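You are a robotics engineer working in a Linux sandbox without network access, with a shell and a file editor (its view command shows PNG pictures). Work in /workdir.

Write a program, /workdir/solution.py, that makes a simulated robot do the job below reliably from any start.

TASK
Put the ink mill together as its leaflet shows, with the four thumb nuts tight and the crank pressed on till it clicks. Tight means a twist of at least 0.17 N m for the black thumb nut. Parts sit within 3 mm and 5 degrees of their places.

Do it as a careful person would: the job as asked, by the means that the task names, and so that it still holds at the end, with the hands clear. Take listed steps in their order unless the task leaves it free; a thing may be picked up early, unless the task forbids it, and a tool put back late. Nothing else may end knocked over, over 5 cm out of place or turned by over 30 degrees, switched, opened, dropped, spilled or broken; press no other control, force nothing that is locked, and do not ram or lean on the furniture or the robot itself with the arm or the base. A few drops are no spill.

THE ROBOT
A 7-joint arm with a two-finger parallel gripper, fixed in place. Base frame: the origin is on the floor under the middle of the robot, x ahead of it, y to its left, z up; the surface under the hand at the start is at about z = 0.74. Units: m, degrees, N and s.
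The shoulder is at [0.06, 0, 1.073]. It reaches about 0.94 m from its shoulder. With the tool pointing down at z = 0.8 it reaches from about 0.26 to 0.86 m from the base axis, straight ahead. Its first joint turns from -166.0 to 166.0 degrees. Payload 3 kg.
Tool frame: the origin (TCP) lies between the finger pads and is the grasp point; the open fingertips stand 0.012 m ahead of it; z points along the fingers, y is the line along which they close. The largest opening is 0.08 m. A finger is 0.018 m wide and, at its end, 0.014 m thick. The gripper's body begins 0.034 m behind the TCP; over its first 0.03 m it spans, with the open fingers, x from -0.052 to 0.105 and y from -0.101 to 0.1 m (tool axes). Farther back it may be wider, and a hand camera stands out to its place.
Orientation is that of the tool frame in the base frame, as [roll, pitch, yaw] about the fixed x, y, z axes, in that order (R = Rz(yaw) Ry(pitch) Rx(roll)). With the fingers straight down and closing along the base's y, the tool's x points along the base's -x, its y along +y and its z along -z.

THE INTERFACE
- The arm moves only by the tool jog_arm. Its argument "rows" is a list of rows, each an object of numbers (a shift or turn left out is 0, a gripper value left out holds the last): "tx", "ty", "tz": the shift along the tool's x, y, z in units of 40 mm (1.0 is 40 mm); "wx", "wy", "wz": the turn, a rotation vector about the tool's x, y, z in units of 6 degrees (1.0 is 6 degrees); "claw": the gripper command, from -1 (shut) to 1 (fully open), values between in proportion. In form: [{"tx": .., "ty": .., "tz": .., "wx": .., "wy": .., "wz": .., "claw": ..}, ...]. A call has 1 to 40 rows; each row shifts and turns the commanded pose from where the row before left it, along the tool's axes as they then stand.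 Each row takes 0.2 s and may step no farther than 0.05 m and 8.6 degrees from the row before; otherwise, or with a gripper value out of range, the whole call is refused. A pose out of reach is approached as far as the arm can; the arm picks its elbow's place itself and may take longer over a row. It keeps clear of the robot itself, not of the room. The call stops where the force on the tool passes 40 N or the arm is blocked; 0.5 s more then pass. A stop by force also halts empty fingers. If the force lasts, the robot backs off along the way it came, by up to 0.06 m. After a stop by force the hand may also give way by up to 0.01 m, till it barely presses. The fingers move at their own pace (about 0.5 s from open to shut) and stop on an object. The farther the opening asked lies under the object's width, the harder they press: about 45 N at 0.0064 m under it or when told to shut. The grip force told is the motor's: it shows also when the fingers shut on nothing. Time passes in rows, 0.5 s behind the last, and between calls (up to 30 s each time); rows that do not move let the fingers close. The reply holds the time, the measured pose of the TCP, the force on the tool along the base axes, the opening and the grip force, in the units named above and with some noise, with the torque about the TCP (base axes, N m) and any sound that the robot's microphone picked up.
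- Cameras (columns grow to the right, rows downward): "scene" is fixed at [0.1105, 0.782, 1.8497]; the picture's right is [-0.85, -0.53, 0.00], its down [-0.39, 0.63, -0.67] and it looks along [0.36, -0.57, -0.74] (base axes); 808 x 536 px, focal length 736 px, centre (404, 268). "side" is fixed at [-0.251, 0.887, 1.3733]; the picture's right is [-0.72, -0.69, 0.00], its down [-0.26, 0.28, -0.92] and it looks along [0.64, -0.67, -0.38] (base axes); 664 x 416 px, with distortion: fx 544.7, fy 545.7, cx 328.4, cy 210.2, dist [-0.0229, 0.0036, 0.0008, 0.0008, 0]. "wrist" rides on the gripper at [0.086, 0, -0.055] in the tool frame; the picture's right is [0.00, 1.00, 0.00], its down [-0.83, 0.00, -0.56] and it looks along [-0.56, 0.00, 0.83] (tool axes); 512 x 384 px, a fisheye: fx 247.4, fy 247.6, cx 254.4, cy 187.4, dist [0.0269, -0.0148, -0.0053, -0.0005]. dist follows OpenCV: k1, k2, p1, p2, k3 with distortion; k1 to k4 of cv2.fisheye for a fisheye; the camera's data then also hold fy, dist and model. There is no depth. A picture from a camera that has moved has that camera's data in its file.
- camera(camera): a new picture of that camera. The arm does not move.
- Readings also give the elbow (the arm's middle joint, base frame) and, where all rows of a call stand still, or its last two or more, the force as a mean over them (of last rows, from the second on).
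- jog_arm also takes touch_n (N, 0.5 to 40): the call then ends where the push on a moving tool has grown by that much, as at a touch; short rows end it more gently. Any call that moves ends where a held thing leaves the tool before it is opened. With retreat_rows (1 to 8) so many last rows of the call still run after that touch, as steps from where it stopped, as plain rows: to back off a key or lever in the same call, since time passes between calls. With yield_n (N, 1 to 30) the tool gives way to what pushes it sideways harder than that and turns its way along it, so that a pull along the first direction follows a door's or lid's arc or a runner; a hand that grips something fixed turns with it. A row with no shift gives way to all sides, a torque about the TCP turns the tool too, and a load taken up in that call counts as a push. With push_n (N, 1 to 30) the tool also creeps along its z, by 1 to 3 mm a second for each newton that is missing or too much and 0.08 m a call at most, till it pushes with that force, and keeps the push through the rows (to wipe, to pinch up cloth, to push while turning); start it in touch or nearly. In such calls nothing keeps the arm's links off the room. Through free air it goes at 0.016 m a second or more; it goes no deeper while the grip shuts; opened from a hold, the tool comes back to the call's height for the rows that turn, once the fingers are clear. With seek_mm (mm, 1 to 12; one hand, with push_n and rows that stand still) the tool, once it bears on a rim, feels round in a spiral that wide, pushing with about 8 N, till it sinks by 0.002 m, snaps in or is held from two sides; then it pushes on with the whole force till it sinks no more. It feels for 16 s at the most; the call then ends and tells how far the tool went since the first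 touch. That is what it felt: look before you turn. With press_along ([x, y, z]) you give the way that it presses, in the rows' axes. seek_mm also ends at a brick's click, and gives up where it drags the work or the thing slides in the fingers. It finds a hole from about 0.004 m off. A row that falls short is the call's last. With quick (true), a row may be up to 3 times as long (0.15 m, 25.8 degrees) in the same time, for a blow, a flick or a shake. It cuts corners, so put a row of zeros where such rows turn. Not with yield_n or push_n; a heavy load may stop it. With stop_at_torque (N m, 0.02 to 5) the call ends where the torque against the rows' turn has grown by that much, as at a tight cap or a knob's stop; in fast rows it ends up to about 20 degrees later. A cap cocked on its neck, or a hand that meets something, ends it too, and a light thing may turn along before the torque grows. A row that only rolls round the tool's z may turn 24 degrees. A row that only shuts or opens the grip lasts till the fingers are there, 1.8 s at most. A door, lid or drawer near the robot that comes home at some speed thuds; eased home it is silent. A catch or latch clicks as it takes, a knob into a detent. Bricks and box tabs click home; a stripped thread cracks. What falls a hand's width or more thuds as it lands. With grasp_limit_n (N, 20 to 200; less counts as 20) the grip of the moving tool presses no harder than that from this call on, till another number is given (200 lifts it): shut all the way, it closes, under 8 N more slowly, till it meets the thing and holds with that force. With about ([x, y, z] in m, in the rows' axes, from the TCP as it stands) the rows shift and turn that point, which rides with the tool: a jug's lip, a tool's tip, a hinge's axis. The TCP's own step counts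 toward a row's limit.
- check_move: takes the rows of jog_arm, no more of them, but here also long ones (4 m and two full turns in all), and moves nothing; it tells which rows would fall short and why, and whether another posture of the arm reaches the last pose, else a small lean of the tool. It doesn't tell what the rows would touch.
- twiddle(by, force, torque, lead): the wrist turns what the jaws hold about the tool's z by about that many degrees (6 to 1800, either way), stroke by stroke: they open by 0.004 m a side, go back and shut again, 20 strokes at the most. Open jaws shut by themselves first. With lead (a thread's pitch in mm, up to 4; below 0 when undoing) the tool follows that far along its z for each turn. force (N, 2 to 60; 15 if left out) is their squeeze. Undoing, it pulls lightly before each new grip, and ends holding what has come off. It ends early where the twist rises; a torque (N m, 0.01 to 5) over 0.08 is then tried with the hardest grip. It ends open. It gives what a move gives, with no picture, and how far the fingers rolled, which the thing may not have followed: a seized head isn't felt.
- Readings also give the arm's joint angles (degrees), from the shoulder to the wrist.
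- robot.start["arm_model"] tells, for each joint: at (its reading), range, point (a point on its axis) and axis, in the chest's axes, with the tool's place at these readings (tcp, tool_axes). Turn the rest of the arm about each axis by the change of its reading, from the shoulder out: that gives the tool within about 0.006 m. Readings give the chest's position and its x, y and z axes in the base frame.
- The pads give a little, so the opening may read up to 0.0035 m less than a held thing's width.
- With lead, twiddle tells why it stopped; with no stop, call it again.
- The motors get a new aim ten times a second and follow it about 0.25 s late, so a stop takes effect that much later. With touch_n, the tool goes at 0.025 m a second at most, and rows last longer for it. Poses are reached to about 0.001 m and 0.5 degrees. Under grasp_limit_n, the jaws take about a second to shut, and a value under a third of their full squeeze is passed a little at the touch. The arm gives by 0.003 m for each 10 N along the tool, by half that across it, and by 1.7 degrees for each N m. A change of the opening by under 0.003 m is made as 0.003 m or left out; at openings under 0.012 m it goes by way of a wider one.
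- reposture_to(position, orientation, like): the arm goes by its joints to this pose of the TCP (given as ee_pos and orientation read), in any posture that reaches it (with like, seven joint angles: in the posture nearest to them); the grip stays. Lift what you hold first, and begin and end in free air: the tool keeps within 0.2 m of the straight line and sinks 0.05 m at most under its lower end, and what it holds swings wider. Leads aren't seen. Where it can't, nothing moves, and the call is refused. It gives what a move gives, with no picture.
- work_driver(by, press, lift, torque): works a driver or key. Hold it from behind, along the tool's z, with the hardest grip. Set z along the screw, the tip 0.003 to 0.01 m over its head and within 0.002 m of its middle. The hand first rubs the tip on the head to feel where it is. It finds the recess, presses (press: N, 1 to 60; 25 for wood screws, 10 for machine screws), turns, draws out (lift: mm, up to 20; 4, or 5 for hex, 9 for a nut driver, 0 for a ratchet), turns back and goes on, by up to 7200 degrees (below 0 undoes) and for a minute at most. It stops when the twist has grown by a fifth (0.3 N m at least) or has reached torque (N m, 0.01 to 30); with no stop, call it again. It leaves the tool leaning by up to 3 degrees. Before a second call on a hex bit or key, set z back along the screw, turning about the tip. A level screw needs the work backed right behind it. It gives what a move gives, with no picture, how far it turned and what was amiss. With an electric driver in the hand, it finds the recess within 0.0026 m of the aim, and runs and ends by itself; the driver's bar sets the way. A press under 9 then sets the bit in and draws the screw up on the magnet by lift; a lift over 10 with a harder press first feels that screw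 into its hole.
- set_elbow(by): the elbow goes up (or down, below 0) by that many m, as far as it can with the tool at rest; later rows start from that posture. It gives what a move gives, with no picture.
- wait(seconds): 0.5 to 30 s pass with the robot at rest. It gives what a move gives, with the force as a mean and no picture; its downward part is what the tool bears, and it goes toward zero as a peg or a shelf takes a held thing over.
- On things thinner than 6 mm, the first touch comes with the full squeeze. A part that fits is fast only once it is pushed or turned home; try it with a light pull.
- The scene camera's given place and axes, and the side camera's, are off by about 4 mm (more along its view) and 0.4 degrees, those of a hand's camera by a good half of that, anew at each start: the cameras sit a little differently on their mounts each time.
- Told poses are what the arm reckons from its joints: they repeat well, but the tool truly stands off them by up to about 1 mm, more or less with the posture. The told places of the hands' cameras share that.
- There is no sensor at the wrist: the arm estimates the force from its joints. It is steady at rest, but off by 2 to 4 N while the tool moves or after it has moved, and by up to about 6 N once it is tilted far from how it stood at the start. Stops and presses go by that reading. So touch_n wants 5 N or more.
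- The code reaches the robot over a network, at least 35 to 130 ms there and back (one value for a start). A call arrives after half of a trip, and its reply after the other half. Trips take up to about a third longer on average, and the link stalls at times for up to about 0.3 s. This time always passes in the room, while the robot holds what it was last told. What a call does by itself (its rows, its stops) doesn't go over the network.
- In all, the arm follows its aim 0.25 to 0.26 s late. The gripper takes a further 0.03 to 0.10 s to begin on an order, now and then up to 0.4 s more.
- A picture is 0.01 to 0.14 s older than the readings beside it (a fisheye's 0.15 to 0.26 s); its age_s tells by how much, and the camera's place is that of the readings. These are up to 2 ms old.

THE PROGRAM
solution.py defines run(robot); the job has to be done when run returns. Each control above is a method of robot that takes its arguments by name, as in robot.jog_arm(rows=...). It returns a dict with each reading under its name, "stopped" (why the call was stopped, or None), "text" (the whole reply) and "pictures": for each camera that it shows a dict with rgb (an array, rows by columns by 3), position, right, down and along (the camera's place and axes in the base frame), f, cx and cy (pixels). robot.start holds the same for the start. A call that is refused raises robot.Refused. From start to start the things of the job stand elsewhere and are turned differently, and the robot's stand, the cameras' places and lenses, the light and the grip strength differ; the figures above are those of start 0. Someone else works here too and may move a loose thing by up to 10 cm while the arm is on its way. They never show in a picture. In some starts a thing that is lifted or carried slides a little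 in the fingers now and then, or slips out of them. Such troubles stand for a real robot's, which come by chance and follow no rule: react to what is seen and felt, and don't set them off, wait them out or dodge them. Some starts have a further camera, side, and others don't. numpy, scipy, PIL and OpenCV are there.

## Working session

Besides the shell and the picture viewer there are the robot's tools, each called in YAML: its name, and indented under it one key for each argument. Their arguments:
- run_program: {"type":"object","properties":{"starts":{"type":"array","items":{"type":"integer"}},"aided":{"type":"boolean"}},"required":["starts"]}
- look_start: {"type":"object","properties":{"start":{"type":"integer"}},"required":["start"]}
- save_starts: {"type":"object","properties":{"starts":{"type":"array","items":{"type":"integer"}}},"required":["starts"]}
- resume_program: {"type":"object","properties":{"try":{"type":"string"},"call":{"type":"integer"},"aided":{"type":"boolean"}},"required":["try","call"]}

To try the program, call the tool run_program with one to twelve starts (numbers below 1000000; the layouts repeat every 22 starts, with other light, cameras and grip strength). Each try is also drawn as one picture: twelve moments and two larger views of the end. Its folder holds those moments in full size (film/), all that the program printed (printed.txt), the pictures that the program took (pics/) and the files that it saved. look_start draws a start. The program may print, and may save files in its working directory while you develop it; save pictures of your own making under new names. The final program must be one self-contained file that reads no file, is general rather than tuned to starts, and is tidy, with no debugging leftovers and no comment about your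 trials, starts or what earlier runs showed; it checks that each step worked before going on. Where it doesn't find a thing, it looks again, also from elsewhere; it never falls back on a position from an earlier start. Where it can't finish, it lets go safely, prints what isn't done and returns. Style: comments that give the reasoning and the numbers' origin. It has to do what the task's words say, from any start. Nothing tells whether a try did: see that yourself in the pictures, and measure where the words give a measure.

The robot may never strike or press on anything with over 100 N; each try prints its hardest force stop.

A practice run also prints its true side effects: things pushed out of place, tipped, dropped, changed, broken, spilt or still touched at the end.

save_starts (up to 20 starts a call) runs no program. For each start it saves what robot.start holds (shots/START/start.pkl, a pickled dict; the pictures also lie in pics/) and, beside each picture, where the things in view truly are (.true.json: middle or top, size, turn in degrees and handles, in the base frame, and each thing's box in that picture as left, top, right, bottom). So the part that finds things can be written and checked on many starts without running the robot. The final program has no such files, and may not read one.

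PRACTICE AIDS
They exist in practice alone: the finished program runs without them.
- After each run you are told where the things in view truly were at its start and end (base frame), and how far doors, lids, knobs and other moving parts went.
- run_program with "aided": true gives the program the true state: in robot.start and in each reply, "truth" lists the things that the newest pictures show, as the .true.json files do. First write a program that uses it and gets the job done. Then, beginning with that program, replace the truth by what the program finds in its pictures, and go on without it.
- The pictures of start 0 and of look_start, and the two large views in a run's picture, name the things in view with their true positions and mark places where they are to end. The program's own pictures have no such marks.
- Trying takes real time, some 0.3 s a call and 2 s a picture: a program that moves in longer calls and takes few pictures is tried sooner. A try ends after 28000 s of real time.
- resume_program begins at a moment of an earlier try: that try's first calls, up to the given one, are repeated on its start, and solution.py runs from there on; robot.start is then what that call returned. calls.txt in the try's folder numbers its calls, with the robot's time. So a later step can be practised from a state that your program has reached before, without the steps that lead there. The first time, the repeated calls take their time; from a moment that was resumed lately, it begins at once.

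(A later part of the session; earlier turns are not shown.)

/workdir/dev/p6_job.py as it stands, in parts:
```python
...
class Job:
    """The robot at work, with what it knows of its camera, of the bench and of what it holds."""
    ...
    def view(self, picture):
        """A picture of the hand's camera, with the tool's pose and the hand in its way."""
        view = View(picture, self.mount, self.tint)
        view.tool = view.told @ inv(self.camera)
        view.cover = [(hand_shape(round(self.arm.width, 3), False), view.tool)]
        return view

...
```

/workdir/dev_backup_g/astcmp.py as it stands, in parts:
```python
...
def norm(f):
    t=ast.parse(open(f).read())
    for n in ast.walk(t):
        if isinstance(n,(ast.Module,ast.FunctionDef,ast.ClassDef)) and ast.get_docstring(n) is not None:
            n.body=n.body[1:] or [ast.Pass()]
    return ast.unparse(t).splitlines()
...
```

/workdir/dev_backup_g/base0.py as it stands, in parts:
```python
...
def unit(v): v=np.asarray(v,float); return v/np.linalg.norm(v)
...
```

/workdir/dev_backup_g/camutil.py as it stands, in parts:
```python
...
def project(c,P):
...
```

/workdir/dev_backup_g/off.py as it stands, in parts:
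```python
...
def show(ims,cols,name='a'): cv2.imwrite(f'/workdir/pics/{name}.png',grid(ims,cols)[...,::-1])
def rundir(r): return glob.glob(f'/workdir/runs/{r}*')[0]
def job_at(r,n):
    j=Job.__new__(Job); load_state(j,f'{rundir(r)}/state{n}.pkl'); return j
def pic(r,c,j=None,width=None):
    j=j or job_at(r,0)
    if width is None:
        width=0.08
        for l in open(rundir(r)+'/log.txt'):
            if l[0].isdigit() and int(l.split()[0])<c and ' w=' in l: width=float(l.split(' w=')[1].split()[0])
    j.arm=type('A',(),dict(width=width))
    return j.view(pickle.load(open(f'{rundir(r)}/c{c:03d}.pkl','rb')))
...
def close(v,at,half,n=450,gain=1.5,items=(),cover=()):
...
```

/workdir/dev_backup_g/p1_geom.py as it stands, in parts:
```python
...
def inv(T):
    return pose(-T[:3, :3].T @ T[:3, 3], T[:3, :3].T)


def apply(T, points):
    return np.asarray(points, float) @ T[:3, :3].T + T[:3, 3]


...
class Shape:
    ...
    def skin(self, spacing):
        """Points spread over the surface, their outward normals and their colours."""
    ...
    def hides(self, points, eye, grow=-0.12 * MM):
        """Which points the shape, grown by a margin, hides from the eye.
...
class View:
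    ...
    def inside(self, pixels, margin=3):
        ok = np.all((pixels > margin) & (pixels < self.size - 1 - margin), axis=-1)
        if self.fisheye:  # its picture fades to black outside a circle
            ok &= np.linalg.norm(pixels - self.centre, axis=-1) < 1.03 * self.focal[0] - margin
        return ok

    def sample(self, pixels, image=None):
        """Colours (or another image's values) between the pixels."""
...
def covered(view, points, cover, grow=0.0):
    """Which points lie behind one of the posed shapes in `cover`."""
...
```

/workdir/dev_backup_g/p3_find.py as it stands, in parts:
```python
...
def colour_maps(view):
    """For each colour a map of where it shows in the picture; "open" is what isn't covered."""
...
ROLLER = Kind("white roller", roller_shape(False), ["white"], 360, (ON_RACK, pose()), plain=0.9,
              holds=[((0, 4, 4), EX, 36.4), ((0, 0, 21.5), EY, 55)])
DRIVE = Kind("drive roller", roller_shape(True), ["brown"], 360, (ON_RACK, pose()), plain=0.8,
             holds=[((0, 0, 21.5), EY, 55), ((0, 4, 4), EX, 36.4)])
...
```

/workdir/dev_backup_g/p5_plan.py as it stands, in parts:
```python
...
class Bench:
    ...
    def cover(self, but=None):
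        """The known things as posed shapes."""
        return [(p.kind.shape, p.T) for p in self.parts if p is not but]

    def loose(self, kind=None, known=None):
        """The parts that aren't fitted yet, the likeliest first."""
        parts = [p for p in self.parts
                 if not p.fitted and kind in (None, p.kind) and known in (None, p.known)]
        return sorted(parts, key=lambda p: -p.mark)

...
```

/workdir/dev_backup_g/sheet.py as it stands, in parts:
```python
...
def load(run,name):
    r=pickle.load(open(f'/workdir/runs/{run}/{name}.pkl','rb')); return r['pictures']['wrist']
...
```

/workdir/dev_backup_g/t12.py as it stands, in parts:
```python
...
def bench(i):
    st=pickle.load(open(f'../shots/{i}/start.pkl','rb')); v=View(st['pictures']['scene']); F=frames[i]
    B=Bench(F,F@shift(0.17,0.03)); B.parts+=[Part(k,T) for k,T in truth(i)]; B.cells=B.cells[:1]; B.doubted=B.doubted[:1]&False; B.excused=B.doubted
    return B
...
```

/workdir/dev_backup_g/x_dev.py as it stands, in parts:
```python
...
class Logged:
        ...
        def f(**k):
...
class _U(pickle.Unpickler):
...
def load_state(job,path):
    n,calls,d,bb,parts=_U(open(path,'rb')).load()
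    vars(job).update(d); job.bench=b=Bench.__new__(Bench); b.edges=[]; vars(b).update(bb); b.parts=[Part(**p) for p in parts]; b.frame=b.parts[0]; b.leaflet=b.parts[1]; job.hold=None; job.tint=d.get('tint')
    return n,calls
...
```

```bash
cd /workdir/dev && cat p3_find.py | sed -n 1,140p
```

```text
# ---------------------------------------------------------------- finding things

TABLE_Z = 0.74  # by the task, as is the shoulder's place
SHOULDER = np.array([0.06, 0.0, 1.073])

# Hue (degrees), saturation and brightness of each colour, as ranges, after the
# picture has been divided by the colour of the table around it. That takes out
# the light and the camera's cast. The ranges span a part's lit and shaded faces.
COLOURS = {
    "green": ((100, 180), (0.16, 1), (0, 9)),
    "blue": ((205, 240), (0.22, 1), (0.2, 9)),
    "brass": ((31, 62), (0.25, 1), (0.2, 9)),
    "brown": ((10, 32), (0.25, 0.78), (0.15, 1.0)),
    "copper": ((10, 36), (0.48, 1), (0.3, 9)),
    "red": ((-15, 12), (0.35, 1), (0.2, 9)),
    "black": ((-60, 300), (0, 0.25), (0, 0.63)),
    "sheen": ((-60, 300), (0, 0.25), (0, 0.88)),  # black that faces up
    "white": ((-60, 300), (0, 0.18), (1.16, 9)),
    "shiny": ((-60, 300), (0, 0.18), (1.12, 9)),  # steel that faces up
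    "steel": ((-60, 300), (0, 0.2), (0, 9)),
    "dull": ((-60, 300), (0, 0.2), (0, 1.3)),
    "table": ((-60, 300), (0, 0.12), (0.62, 1.2)),
}


def tints(view):
    """Red and blue against green (logarithms) at every fourth pixel.

    With them come the pixels that are plain (greyish and not dark), and those of
    them that lie in the arm's workspace, where the table is sure to be.
    """
    grid, small = view.grid(4), view.smooth[::4, ::4] + 1
    plain = view.inside(grid) & (small.min(2) > 0.55 * small.max(2)) & (small.max(2) > 30)
    off = np.linalg.norm(view.on_level(grid, TABLE_Z)[..., :2] - (0.45, 0), axis=-1)
    near = plain & (off < 0.5)
    return np.log(small[..., ::2] / small[..., 1:2]), plain, near if near.sum() > 500 else plain


def table_tint(view):
    """In a wide view the table has the commonest plain colour: climbs to the peak of the tints."""
    tint, _, near = tints(view)
    peak = np.median(tint[near], axis=0)
    for width in (0.1, 0.06, 0.04):
        weights = np.exp(-0.5 * np.sum((tint[near] - peak) ** 2, axis=1) / width ** 2)
        peak = np.average(tint[near], axis=0, weights=weights + 1e-9)
    return peak


def colour_maps(view):
    """For each colour a map of where it shows in the picture; "open" is what isn't covered."""
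    if not hasattr(view, "maps"):
        peak = table_tint(view) if view.tint is None else view.tint
        tint, plain, near = tints(view)
        grey = np.exp(-0.5 * np.sum((tint - peak) ** 2, axis=2) / 0.04 ** 2) * plain
        grid, green = view.grid(4), view.smooth[::4, ::4, 1] + 1
        light = np.full_like(green, np.median(green[grey * near >= 0.5 * np.max(grey * near)]))
        for width, blur in ((0.35, 16), (0.15, 7)):  # follow the shadows, pass over the things
            w = (grey * np.exp(-0.5 * (np.log(green / light) / width) ** 2)).astype(np.float32)
            light = ((cv2.GaussianBlur(w * green, (0, 0), blur) + 0.01 * light)
                     / (cv2.GaussianBlur(w, (0, 0), blur) + 0.01))
        table = cv2.resize(light, tuple(view.size))[..., None] * np.exp([peak[0], 0, peak[1]])
        hsv = cv2.cvtColor(((view.smooth + 1) / table).astype(np.float32), cv2.COLOR_RGB2HSV)
        hsv[..., 0] = (hsv[..., 0] + 60) % 360 - 60
        view.hsv = hsv  #DEV
        seen = view.inside(view.grid())
        view.maps = {name: (cv2.inRange(hsv, *np.array(box, float).T) > 0) & seen
                     for name, box in COLOURS.items()}
        behind = covered(view, view.eye + view.rays(grid).reshape(-1, 3), view.cover, MM)
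        view.maps["open"] = seen & (cv2.resize(np.float32(behind).reshape(grid.shape[:2]),
                                               tuple(view.size)) == 0)
    return view.maps


def edge_maps(view):
    """For each of eight directions, how steep an edge runs across it near each pixel, 0 to 1."""
    if not hasattr(view, "slopes"):
        gx, gy = (cv2.Sobel(view.smooth, -1, *d, scale=0.125) for d in ((1, 0), (0, 1)))
        view.slopes = []
        for a in np.arange(8) * np.pi / 8:
            along, over = (np.sqrt(((gx * c + gy * s) ** 2).sum(2))
                           for c, s in ((np.cos(a), np.sin(a)), (-np.sin(a), np.cos(a))))
            slope = np.maximum(over - along, 0).astype(np.float32)
            view.slopes.append(cv2.blur(cv2.dilate(slope / (slope + 8), np.ones((3, 3))), (3, 3)))
        view.slopes = np.array(view.slopes)
    return view.slopes


def shows(view, colour, pixels):
    """Whether these pixels have that colour."""
    u, v = np.clip(np.rint(pixels).astype(int), 0, view.size - 1).T
    return colour_maps(view)[colour][v, u]


def blobs(view, colour, cover):
    """Patches of a colour: the area (m^2), points on the table behind it, whether it is cut short.

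    The patches are taken a second time without their thin parts, which may
    join a thing to a shadow or to its neighbour.
    """
    maps, found = colour_maps(view), []
    v, u = np.nonzero(maps[colour] & maps["open"])
    floor = view.on_level(np.c_[u, v], TABLE_Z)
    keep = np.flatnonzero((np.linalg.norm(floor[:, :2] - SHOULDER[:2], axis=1) < 1.05)  # in reach
                          & (unit(floor - view.eye)[:, 2] < -0.55))  # not seen at too flat an angle
    keep = keep[~covered(view, floor[keep], cover, 2 * MM)]
    v, u, floor = v[keep], u[keep], floor[keep]
    area = (np.linalg.norm(floor - view.eye, axis=1) / view.focal[0]) ** 2  # of each pixel
    mask = np.zeros(view.rgb.shape[:2], np.uint8)
    mask[v, u] = 1
    border = cv2.dilate(np.uint8(~maps["open"] | (maps[colour] & (mask == 0))),
                        np.ones((5, 5), np.uint8))[v, u] > 0
    for thin in (3, 11):  # pixels: specks of grain, and bridges
        disc = cv2.getStructuringElement(cv2.MORPH_ELLIPSE, (thin, thin))
        core = cv2.dilate(cv2.morphologyEx(mask, cv2.MORPH_OPEN, disc), np.ones((3, 3), np.uint8))
        label = cv2.connectedComponents(core)[1][v, u]
        for k in np.flatnonzero(np.bincount(label, minlength=1) > 15):
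            size, blob = area[label == k].sum(), floor[label == k]
            if k and not any(np.linalg.norm(blob.mean(0) - b.mean(0)) < 0.004 for _, b, _ in found):
                found.append((size, blob[::len(blob) // 120 + 1],
                              thin > 3 or border[label == k].any()))
    return found


class Kind:
    """One kind of part: its shape, the colours that give it away and the ways it can lie.

    `rests` are turns of the shape, the usual ones first, and `usual` is their
    number; `period` is the turn about the vertical that leaves it looking the
    same. A hold is a place for the TCP, the line of closing and the width there.
    `plain` tells how plainly the part stands out where it usually lies.
    """

    def __init__(self, name, shape, seeds, period, rests=(pose(),), usual=1, holds=(), grain=2.0,
                 plain=1.0):
        self.name, self.shape, self.period = name, shape, period
        self.usual, self.plain = usual, plain
        self.holds = [(np.array(at) * MM, axis, width * MM) for at, axis, width in holds]
        self.skin, self.normals, self.colours = shape.skin(grain * MM)
```

```bash
cd /workdir/dev && cat p3_find.py | sed -n 140,480p
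```

```text
        self.skin, self.normals, self.colours = shape.skin(grain * MM)
        self.seeds = {c: (self.skin[self.colours == c].mean(0),  # its middle, its mean outline
                          np.sum(self.colours == c) * (grain * MM) ** 2 / 4) for c in seeds}
        self.middle, self.radius = shape.middle, shape.radius
        self.centre = self.skin.mean(0)  # near enough its centre of mass
        self.rests = [shift(z=R[2, 3] - apply(pose(R=R[:3, :3]), shape.corners)[:, 2].min())
                      @ pose(R=R[:3, :3]) for R in rests]
        painted = np.flatnonzero([colour is not None for colour in self.colours])
        self.painted = painted[::len(painted) // 500 + 1]
        self.core = (self.skin - 1.5 * MM * self.normals)[self.painted]  # no other thing is there
        self.points = np.r_[shape.skin(4 * MM)[0], shape.corners]  # what the hand may not touch

    def height(self, T):
        """How high over the table the part's lowest point is."""
        return apply(T, self.shape.corners)[:, 2].min() - TABLE_Z

    def on_table(self, T):
        return raised(T, -self.height(T))

    def tilt(self, T):
        """By how many degrees the part lies off its usual rests."""
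        return min(angle(T[2, :3], rest[2, :3]) for rest in self.rests[:self.usual])

    def rests_about(self, T, axis):
        """The turns about a level axis after which the part lies still on the table.

        These are the lows of its centre of mass. With each comes how far it
        could be tipped either way and still fall back. All are in degrees.
        """
        angles = np.arange(-180, 180)
        arms = (self.shape.corners - self.centre) @ T[:3, :3].T
        height = -(np.outer(np.cos(np.radians(angles)), arms[:, 2])
                   + np.outer(np.sin(np.radians(angles)), arms @ cross(EZ, axis))).min(1)
        rising = np.roll(height, -1) > height
        highs = angles[np.roll(rising, 1) & ~rising]
        return [(low, ((low - highs) % 360).min(), ((highs - low) % 360).min())
                for low in angles[rising & ~np.roll(rising, 1)]]

    def likeness(self, view, T, cover=None):
        """The share of the part's visible skin that has the right colour.

        With `cover` given, also tells what share of the skin is in sight at all.
        """
        eye, pick = apply(inv(T), view.eye), self.painted
        facing = np.sum(unit(eye - self.skin[pick]) * self.normals[pick], axis=1)
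        pick, facing = pick[facing > 0.2], facing[facing > 0.2]  # the outline's colours are blurred
        if cover is not None:
            own = self.shape.hides(self.skin[pick], eye)
            pick, facing = pick[~own], facing[~own]
        world = apply(T, self.skin[pick])
        pixels = view.project(world)
        weight = facing * view.inside(pixels) * (
            shows(view, "open", pixels) if cover is None
            else ~covered(view, world, [*cover, *view.cover]))
        right, colours = np.zeros(len(pick)), self.colours[pick]
        up = self.normals[pick] @ T[2, :3] > 0.75  # the light comes from above
        colours[((colours == "shiny") | (colours == "white")) & ~up] = "steel"
        colours[(colours == "black") & up] = "sheen"
        for colour in set(colours):
            right[colours == colour] = shows(view, colour, pixels[colours == colour])
        share = weight @ right / max(weight.sum(), 1e-9)
        return share if cover is None else (share, weight.sum() / max(facing.sum(), 1e-9))


# A find's mark is a product of three shares (see `examine`): over SURE each is
# about 0.8 or more; under LIKELY, 0.7 each, it is taken for a brush or a shadow.
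# Under FAINT, 0.6 each, even a part that is expected there is taken to be gone.
SURE, LIKELY, FAINT = 0.55, 0.33, 0.2

# How far a thing may be from where it is expected: along x, y, z (m) and about them (rad).
ON_TABLE = (0.02, 0.02, 1e-6, 1e-6, 1e-6, 0.5)
PROPPED = (0.01, 0.01, 0.01, 0.2, 0.2, 0.3)  # it has fallen against another thing
NARROW, WIDE = (5, 3, 2), (14, 8, 4, 2, 2)  # how many pixels away edges are sought, round by round


def fit(shape, views, T, spread=ON_TABLE, reaches=NARROW, cover=(), axes=None):
    """Moves a shape till its edges meet those in the views.

    `spread` tells how far it may well lie from T, along and about `axes`: by
    default the base's axes, through the shape's middle. Gives the pose and
    the share of its edges that were seen.
    """
    if axes is None:
        axes = pose(apply(T, shape.corners.mean(0)))
    rest, x = inv(axes) @ T, np.zeros(6)
    for reach in reaches:
        edges = [Edges(v, shape, axes @ motion(x) @ rest, reach, [*cover, *v.cover]) for v in views]

        def misses(y):
            return np.concatenate([e.misses(axes @ motion(y) @ rest) for e in edges])

        x = solve(misses, np.concatenate([e.weight for e in edges]), x, spread, 0.45 * reach)
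    T = axes @ motion(x) @ rest
    return T, np.average([e.support(T) for e in edges],
                         weights=[len(e.points) + 1e-9 for e in edges])


def guesses(kind, view, blob, colour, rest):
    """Poses of a part, resting that way, that would explain a blob; the best first.

    The part is turned about the blob's middle in steps that move its ends by 8 mm,
    well within the reach of a fit. The three best turns are then shifted uphill.
    """
    anchor = apply(rest, kind.seeds[colour][0])
    middle = blob.mean(0) + anchor[2] / (view.eye[2] - TABLE_Z) * (view.eye - blob.mean(0))

    def posed(x):
        return (shift(*middle[:2], TABLE_Z) @ turn(EZ, x[2])
                @ shift(x[0] - anchor[0], x[1] - anchor[1]) @ rest)

    @functools.lru_cache(maxsize=None)
    def outline(yaw):
        eye = apply(inv(posed((0, 0, yaw))), view.eye)
        points, tangents = (a[::len(a) // 150 + 1] for a in kind.shape.outline(eye))
        return np.array([points, points + MM * tangents])

    def merit(x):
        T = posed(x)
        at, beyond = view.project(apply(T, outline(round(x[2], -1))))
        way = np.rint(np.arctan2(*(beyond - at).T[::-1]) * 8 / np.pi).astype(int) % 8
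        u, v = np.clip(np.rint(at).astype(int), 0, view.size - 1).T
        return (edge_maps(view)[way, v, u].mean() * kind.likeness(view, T)
                * covered(view, blob, [(kind.shape, T)], 1.5 * MM).mean())

    step = min(15, np.degrees(0.008 / kind.radius))
    period = kind.period if rest is kind.rests[0] else 360
    yaws = np.linspace(0, period, max(1, int(period / step)), endpoint=False)
    merits = np.array([merit((0, 0, a)) for a in yaws])
    peaks = np.flatnonzero((merits >= np.roll(merits, 1)) & (merits >= np.roll(merits, -1))
                           & (merits > max(0.05, 0.7 * merits.max())))
    found = []
    for k in sorted(peaks, key=lambda k: -merits[k])[:3]:
        x, best = np.array([0, 0, yaws[k]]), merits[k]
        for size in (6, 2):
            for move in np.diag([size * MM, size * MM, step * size / 12 * (period > 0)]):
                for sign in SIDES:
                    while move.any() and (better := merit(x + sign * move)) > best + 1e-3:
                        x, best = x + sign * move, better
        found.append((best, posed(x)))
    return [T for best, T in sorted(found, key=lambda f: -f[0]) if best > 0.1]


def on_bare_table(kind, view, T, cover):
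    """The share of a band 2 to 6 mm round the part that shows the table."""
    eye, own = apply(inv(T), view.eye), kind.skin[::len(kind.skin) // 150 + 1]
    u, v = across(kind.middle - eye)
    band = np.concatenate([own + 6 * MM * way for way in (u, v, -u, -v)])
    band = apply(T, band[~kind.shape.hides(eye + 2 * (band - eye), eye, 2 * MM)])
    pixels = view.project(band)
    pixels = pixels[view.inside(pixels)]
    pixels = pixels[~covered(view, view.on_level(pixels, TABLE_Z), [*cover, *view.cover], 2 * MM)]
    return (np.sum(shows(view, "dull", pixels)) + 1) / (len(pixels) + 1)


def overlap(kind, T, shape, place, share=0.05):
    """Whether more than that share of a part at T would lie inside another thing."""
    T = inv(place) @ T
    return (np.linalg.norm(apply(T, kind.middle) - shape.middle) < kind.radius + shape.radius
            and np.mean(shape.depth(apply(T, kind.core)) > 0) > share)


def examine(kind, views, T, cover, reaches=NARROW, spread=ON_TABLE):
    """Fits a part that lies on the table to the views that show it best.

    Gives its pose and a mark from 0 to 1: the share of its edges that are
    seen, times the share of its skin that has the right colour, times the
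    share of bare table round it.
    """
    middle = apply(T, kind.middle)
    # Of the four nearest views the best is used, and a second one if it is nearly as good.
    near = [v for v in views if v.inside(v.project(middle), 8)]
    near = sorted(near, key=lambda v: np.linalg.norm(v.eye - middle) / v.focal[0])[:4]
    sight = [kind.likeness(v, T, cover)[1] / np.linalg.norm(v.eye - middle) for v in near]
    best = [near[k] for k in np.argsort(sight)[::-1][:2] if sight[k] > 0.65 * max(sight) > 0]
    if not best:
        return T, 0.0
    # Rounded edges look up to 1.5 mm lower than they are, which a second view notices.
    level, spread = T[2, 3], np.maximum(spread, (0, 0, 0.5 * MM * (len(best) - 1), 0, 0, 0))
    T, support = fit(kind.shape, best, T, spread, reaches, cover)
    if any(overlap(kind, T, shape, place) for shape, place in cover):
        return T, 0.0
    # A part needs 80 % of bare table round it and 60 % of itself in sight for the full mark.
    shares, seen = np.array([kind.likeness(v, T, cover) for v in best]).T
    shares *= [min(1, 1.25 * on_bare_table(kind, v, T, cover)) for v in best]
    mark = support * np.average(shares, weights=seen + 1e-9) * min(1, 1.7 * seen.max()) / kind.plain
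    return raised(T, np.clip(level - T[2, 3], 0, 1.5 * MM)), mark


def examine_fallen(kind, views, T, cover, reaches=NARROW):
    """As `examine`, for a part that may also lean on something.

    More freedom always fits a little better, so that has to win by a fifth.
    """
    flat, mark = examine(kind, views, T, cover, reaches)
    if mark < 0.7:
        propped, other = examine(kind, views, flat, cover, WIDE, PROPPED)
        highest = max(0.025, kind.height(T) + 0.005)  # it may lie on a low thing, such as the base
        if -0.003 < kind.height(propped) < highest and 0.8 * other > mark:
            return propped, 0.8 * other
    return flat, mark


def detect(kinds, views, cover, fallen=False):
    """Parts of these kinds in the views, outside `cover`: (mark, kind, pose), the best first.

    Parts that have `fallen` may lie any way up.
    """
    patches = []
    for colour in {c for kind in kinds for c in kind.seeds}:
        for view in views:
            for area, blob, cut in blobs(view, colour, cover):
                pixel = np.linalg.norm(blob.mean(0) - view.eye) / view.focal[0]
                patches.append(((cut, pixel), view, colour, area, blob))
    # Whole and sharp patches come first; one that a sure find explains is passed over.
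    # A patch may be from a fifth (half hidden) to 2.5 times the part's mean outline.
    found = []
    for _, view, colour, area, blob in sorted(patches, key=lambda p: p[0]):
        sure = [(kind.shape, T) for mark, kind, T in found if mark > SURE]
        if covered(view, blob, sure, 3 * MM).mean() > 0.85:
            continue
        for kind in kinds:
            if colour in kind.seeds and 0.2 < area / kind.seeds[colour][1] < 2.5:
                for rest in kind.rests[:None if fallen else kind.usual]:
                    for T in guesses(kind, view, blob, colour, rest):
                        others = [other for other in sure if not overlap(kind, T, *other)]
                        T, mark = (examine_fallen if fallen else examine)(
                            kind, views, T, [*cover, *others])
                        found.append((mark, kind, T))
    kept = []
    for mark, kind, T in sorted(found, key=lambda f: -f[0]):
        if mark > FAINT and not any(overlap(kind, T, k.shape, place) for _, k, place in kept):
            kept.append((mark, kind, T))
    return kept


def identify(kind, views, T, cover):
    """Tells from close views how a part lies near T: as thought, end for end, or another way up."""
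    middle = apply(T, kind.middle)
    found = [examine_fallen(kind, views, about(middle, turn(EZ, a)) @ T, cover, WIDE)
             for a in (0, 180)]
    found += [(other, mark) for mark, _, other in detect([kind], views, cover, fallen=True)
              if np.linalg.norm(apply(other, kind.middle) - middle) < kind.radius + 0.01]
    note("identify", [(f[1], kind.tilt(f[0])) for f in found])  #DEV
    return max(found, key=lambda f: f[1])


def heights_of(things, centre):
    """A function that tells how high these posed shapes reach at points near a place."""
    heights = np.full((400, 400), TABLE_Z)  # cells of 2 mm

    def cells(points):
        steps = np.rint((points - centre)[..., :2].T / (2 * MM)).astype(int)
        return tuple(np.clip(steps + 200, 0, 399))

    for shape, T in things:
        skin = apply(T, shape.skin(MM)[0])
        np.maximum.at(heights, cells(skin), skin[:, 2])
    heights = cv2.erode(heights, np.ones((3, 3), np.uint8))  # some play for poses that aren't exact
    return lambda points: heights[cells(points)].T


def detect_on_mill(kind, views, frame, cover):
    """As `detect`, for one part that has fallen onto the mill and may lie at any height and slant.

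    Poses are drawn by lot and let down till they touch. Those that cover most of
    the part's colour are then varied, each by itself, and fitted to the edges.
    """
    rng, colour = np.random.default_rng(0), next(iter(kind.seeds))
    height = heights_of([thing for thing in cover if thing[0] is not LEAFLET.shape], frame[:3, 3])
    painted = rng.choice(np.flatnonzero(kind.colours == colour), 80)
    body = np.r_[kind.skin[painted], rng.choice(kind.skin, 60)] - kind.middle

    def let_down(places, turns):
        points = places[:, None] + body @ turns.transpose(0, 2, 1)
        lift = np.max(height(points) - points[..., 2], axis=1)[:, None] * EZ
        spots = points[:, :len(painted)] + lift[:, None]
        right = np.mean([shows(v, colour, v.project(spots)).T for v in views], axis=0)
        up = np.maximum(turns[:, 2] @ kind.normals[painted].T, 0)
        return np.sum(up * (right - 0.5), axis=1), places + lift, turns

    def turned(n, degrees):
        return Rotation.from_rotvec(rng.normal(size=(n, 3)) * degrees, degrees=True).as_matrix()

    # Over the base and a little beyond, that is some ten poses to each centimetre square and rest.
    n, kept = 30000, 200
    drawn = let_down(frame[:3, 3] + rng.uniform(-0.13, 0.13, (n, 3)),  # half lie level, half aslant
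                     turned(n, rng.choice((0, 20), (n, 1))) @ turned(n, 360 * EZ)
                     @ rng.choice(kind.rests, n)[:, :3, :3])
    merits, places, turns = (a[np.argsort(-drawn[0])[:kept]] for a in drawn)
    for size in np.geomspace(8, 1, 250):  # mm and degrees
        drawn = let_down(places + rng.normal(size=(kept, 3)) * size * MM,
                         turned(kept, size) @ turns)
        better = drawn[0] > merits
        merits[better], places[better], turns[better] = (a[better] for a in drawn)
    T, mark = max((examine(kind, views, pose(places[k], turns[k]) @ pose(-kind.middle), cover,
                           (8, *NARROW), PROPPED) for k in np.argsort(-merits)[:60]),
                  key=lambda found: found[1])
    return [(mark, kind, T)] if mark > SURE else []


def calibrate(pictures, frame, covers):
    """The hand camera's true seat and the frame's pose, from pictures round the frame."""
    # The camera is off by under 3 mm and 0.4 degrees, by the task; the frame stands flat.
    spread = [3 * MM] * 3 + [0.007] * 3 + [0.02, 0.02, 0.3 * MM, 1e-3, 1e-3, 0.1]
    x, views = np.zeros(12), [View(p) for p in pictures]
    for reach in (16, 10, 6, 4, 3, 2, 2):
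        for v in views:
            v.T = v.told @ motion(x[:6])
        edges = [Edges(v, FRAME.shape, frame @ motion(x[6:]), reach, cover)
                 for v, cover in zip(views, covers)]

        def misses(y):
            return np.concatenate([e.misses(frame @ motion(y[6:]), e.view.told @ motion(y[:6]))
                                   for e in edges])

        x = solve(misses, np.concatenate([e.weight for e in edges]), x, spread, 0.45 * reach)
    frame = frame @ motion(x[6:])
    return motion(x[:6]), frame, np.mean([e.support(frame) for e in edges])


def find_leaflet(views, frame):
    """The leaflet stands by the frame and faces the robot; its rim is brighter than all round it.

    Its print has edges too, so the likeliest places are all fitted. Gives the best, as `fit` does.
    """
    rim, way = LEAFLET.shape.points[::4], LEAFLET.shape.tangents[::4]
    inward = 0.012 * unit(np.cross(way, np.cross(rim.mean(0) - rim, way)))
    places = np.mgrid[-0.4:0.41:0.02, -0.4:0.41:0.02, 0:1].reshape(3, -1).T + frame[:3, 3]
    yaws = heading(frame[:3, 3] - SHOULDER) + np.arange(-60, 61, 5)
    merits = np.zeros((len(places), len(yaws)))
    for view in views:
        light = np.log(cv2.GaussianBlur(view.smooth.mean(2), (0, 0), 1.5) + 5)
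        light[~colour_maps(view)["open"] | colour_maps(view)["green"]] = np.nan
        for k, yaw in enumerate(yaws):
            outer, inner = (view.project(apply(turn(EZ, yaw), rim + j * inward) + places[:, None])
                            for j in SIDES)
            brighter = view.sample(inner, light) - view.sample(outer, light)
            merits[:, k] += np.nansum(np.tanh(5 * brighter), axis=1)  # a fifth brighter is plenty
    return max((fit(LEAFLET.shape, views, pose(places[k]) @ turn(EZ, yaws[merits[k].argmax()]),
                    ON_TABLE, (20, *WIDE), [(FRAME.shape, frame)])
                for k in np.argsort(-merits.max(1))[:50]), key=lambda found: found[1])
```

```bash
cd /workdir/dev && cat > t.py <<'E'
from off import *
r='038_start119'; j=job_at(r,9)
for p in j.bench.loose():
    if p.kind in(ROLLER,DRIVE): print(p.kind.name,p.mark,p.known,p.studied,p.T[:3,3].round(3))
at=np.array([0.66,-0.248,0.764]); ims=[]
cs=[int(f[-7:-4]) for f in sorted(glob.glob(rundir(r)+'/c*.pkl'))]
for c in cs:
    if c>210: break
    v=pic(r,c,j)
    px=v.project(at)
    if np.linalg.norm(v.eye-at)<0.4 and 40<px[0]<470 and 30<px[1]<300 and len(ims)<8:
        colour_maps(v); print(c,px.round(),v.hsv[int(px[1]),int(px[0])].round(2)); ims.append(cv2.putText(close(v,at,0.12,300,1.0),str(c),(5,20),0,0.6,(255,255,0),1))
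show(ims,4)
E
python t.py
```

```text
white roller 0.56286492524557 True False [ 0.66 -0.25  0.76]
10 [469. 159.] [296.37   0.03   0.91]
13 [ 73. 150.] [263.53   0.03   1.07]
23 [296. 116.] [265.45   0.04   1.15]
71 [ 42. 175.] [289.25   0.05   1.08]
80 [ 54. 215.] [-59.91   0.03   1.02]
87 [ 54. 209.] [262.55   0.04   1.03]
153 [360. 193.] [267.26   0.02   0.9 ]
158 [367. 211.] [-50.77   0.04   0.85]
```

View /workdir/pics/a.png

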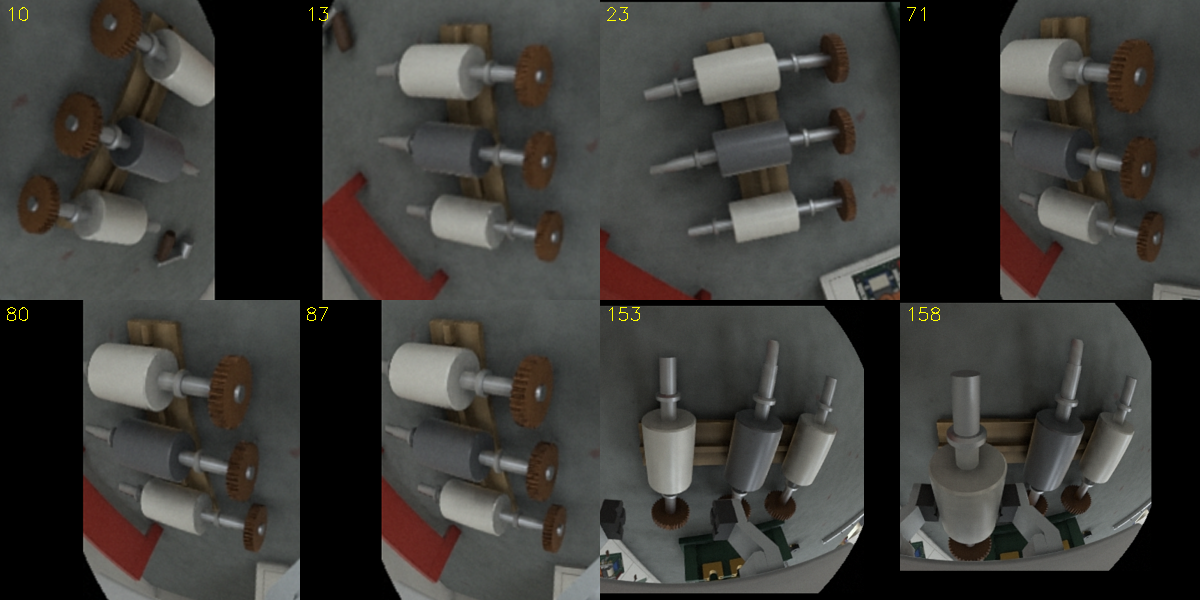

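```bash
cd /workdir/dev && sed -n '526,560p' p3_find.py; grep -n "def loose" -A8 p5_plan.py; grep -n "def cover" -A8 p5_plan.py; grep -h "found white roller\|found drive roller" ../runs/0[23][0-9]_start*/log.txt | awk '$5>0.33{print $3, int($5*10)/10}' | sort | uniq -c
```

```text
    ((0, 0, 20.5), EX, 54), *[((0, k * 38.3, 18), EY, 2.5) for k in SIDES],
    *[((k * 25.6, 0, 18), EX, 2.5) for k in SIDES]])
BLOCK = Kind("bearing block", block_shape(), ["brass"], 180, (pose(), ON_SIDE, ON_END, UPSIDE_DOWN),
             holds=[((0, 0, 15), EY, 14.8), ((0, 0, 14), EX, 25.8)], grain=1.5)
# The rollers lie on a wooden rack, and the drive roller is as grey as the table.
ROLLER = Kind("white roller", roller_shape(False), ["white"], 360, (ON_RACK, pose()), plain=0.9,
              holds=[((0, 4, 4), EX, 36.4), ((0, 0, 21.5), EY, 55)])
DRIVE = Kind("drive roller", roller_shape(True), ["brown"], 360, (ON_RACK, pose()), plain=0.8,
             holds=[((0, 0, 21.5), EY, 55), ((0, 4, 4), EX, 36.4)])
BAR = Kind("cap bar", bar_shape(), ["shiny"], 180, (pose(), ON_SIDE), holds=[
    ((0, 0, 15.5), EY, 14), *[((k * 42, 0, 14), EY, 14) for k in SIDES],
    *[((0, 0, z), EX, 41.6) for z in (25.5, 21)], ((0, 0, 6), EZ, 12)])
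NUT = Kind("thumb nut", nut_shape(), ["black", "brass"], 0,
           (pose(), UPSIDE_DOWN, ON_SIDE, turn(EX, 46.5)),
           holds=[*round_holds(14.5, 23.4), ((0, 0, 8), EZ, 16)])
HOPPER = Kind("hopper", hopper_shape(), ["copper"], 180, (pose(), turn(EY, 68), UPSIDE_DOWN),
              holds=round_holds(33, 44) + [((0, k * 45, 12), EX, 26) for k in SIDES])
GUARD = Kind("guard", guard_shape(), ["red"], 360, (pose(), ON_SIDE, inv(ON_SIDE)), grain=3, holds=[
    ((0, 0, 75), EY, 15.8), *[((k * 62, 0, 70), EY, 15.8) for k in SIDES],
    *[((k * 66.2, 0, z), EX, 13.4) for k in SIDES for z in (10, 50)]])
CRANK = Kind("crank", crank_shape(), ["brown"], 360,
             (ON_ARM @ ON_END, ON_ARM @ inv(ON_END), inv(ON_SIDE)), usual=2, holds=[
                 ((0, -17, 0), EZ, 17.8), ((0, -19.5, 0), EZ, 17.8), ((0, -25, -39.6), EZ, 14.5),
                 ((0, -3, -24), EY, 5.5), ((0, -14, 0), EX, 17.8)])
WANTED = {DISH: 1, BLOCK: 6, ROLLER: 2, DRIVE: 1, BAR: 2, NUT: 4, HOPPER: 1, GUARD: 1, CRANK: 1}
164:    def loose(self, kind=None, known=None):
165-        """The parts that aren't fitted yet, the likeliest first."""
166-        parts = [p for p in self.parts
167-                 if not p.fitted and kind in (None, p.kind) and known in (None, p.known)]
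168-        return sorted(parts, key=lambda p: -p.mark)
169-
170-    def on_mill(self, part):
171-        """Whether some of the part lies over the frame's base."""
172-        points = apply(inv(self.frame.T) @ part.T, part.kind.points) * (1, 1, 0)
160:    def cover(self, but=None):
161-        """The known things as posed shapes."""
162-        return [(p.kind.shape, p.T) for p in self.parts if p is not but]
163-
164-    def loose(self, kind=None, known=None):
165-        """The parts that aren't fitted yet, the likeliest first."""
166-        parts = [p for p in self.parts
167-                 if not p.fitted and kind in (None, p.kind) and known in (None, p.known)]
168-        return sorted(parts, key=lambda p: -p.mark)
     48 drive 0.3
     34 drive 0.4
     40 drive 0.5
     46 drive 0.6
     30 drive 0.7
     11 drive 0.8
      1 drive 0.9
      1 drive 1
      1 white 0.4
     17 white 0.5
     34 white 0.6
     97 white 0.7
     81 white 0.8
     15 white 0.9
```

```bash
cd /workdir/dev && cat > rl.py <<'E'
from off import *
import multiprocessing as mp
def drum_ratio(v,T,cover):
    k=ROLLER; eye=apply(inv(T),v.eye); pick=k.painted
    facing=np.sum(unit(eye-k.skin[pick])*k.normals[pick],axis=1); pick=pick[facing>0.4]
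    pick=pick[~k.shape.hides(k.skin[pick],eye)]
    world=apply(T,k.skin[pick]); px=v.project(world)
    ok=v.inside(px)&~covered(v,world,[*cover,*v.cover])
    pick,px=pick[ok],px[ok]; c=k.colours[pick]
    if (c=='white').sum()<25 or (c=='brown').sum()<10: return None
    rgb=v.sample(px,v.smooth)
    colour_maps(v); V=v.sample(px,v.hsv)[:,2]
    return np.median(rgb[c=='white'].max(1))/np.median(rgb[c=='brown'].max(1)), np.median(V[c=='white']), np.median(V[c=='brown']), np.linalg.norm(v.eye-T[:3,3])
def one(d):
    r=d.split('/')[-1]
    try: n,calls,*_=_U(open(d+'/state0.pkl','rb')).load(); j=Job.__new__(Job); load_state(j,d+'/state0.pkl')
    except Exception as e: return []
    cs=[c for c in (int(f[-7:-4]) for f in sorted(glob.glob(d+'/c*.pkl'))) if c<=calls][-6:]
    vs=[]
    for c in cs:
        j.arm=type('A',(),dict(width=0.08)); p=pickle.load(open(f'{d}/c{c:03d}.pkl','rb'))
        if p['rgb'].shape[1]==512: vs.append(j.view(p))
    out=[]
    for p in j.bench.loose():
        if p.kind in(ROLLER,DRIVE) and p.mark>0.3:
            x=[y for y in (drum_ratio(v,p.T,j.bench.cover(p)) for v in vs) if y]
            out.append((r,p.kind.name,p.mark,np.array(x),p.T[:3,3]))
    return out
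if __name__=='__main__':
    ds=[d for d in sorted(glob.glob('/workdir/runs/0[23]*_start*')) if os.path.exists(d+'/state0.pkl') and d.split('/')[-1][:3] in('020','022','026','029','030','032','036','038')]
    with mp.Pool(2) as P: R=sum(P.map(one,ds),[])
    pickle.dump(R,open('rl.pkl','wb')); print(len(ds),len(R))
E
time python rl.py && python - <<'E'
import pickle,numpy as np
np.set_printoptions(precision=2,suppress=True)
R=pickle.load(open('/workdir/dev/rl.pkl','rb'))
for k in('white roller','drive roller'):
    S=[r for r in R if r[1]==k and len(r[3])]
    print(k,len(S),sum(r[1]==k for r in R))
    for i,n in enumerate(('ratio','V drum','V gear')):
        a=np.concatenate([r[3][:,i] for r in S]); m=np.array([np.median(r[3][:,i]) for r in S])
        print(' ',n,'views',np.percentile(a,[0,1,5,50,95,99,100]),'median',np.sort(m)[:4],np.median(m),np.sort(m)[-4:])
for r in R:
    if len(r[3]) and (r[1][0]=='w')!=(np.median(r[3][:,0])>1.35) : print(r[0],r[1],round(r[2],2),r[3][:,0],r[3][:,1],r[4])
E
```

```text
96 0
white roller 0 0
real	0m0.615s
user	0m0.699s
sys	0m0.095s
Traceback (most recent call last):
  File "<stdin>", line 8, in <module>
ValueError: need at least one array to concatenate
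```

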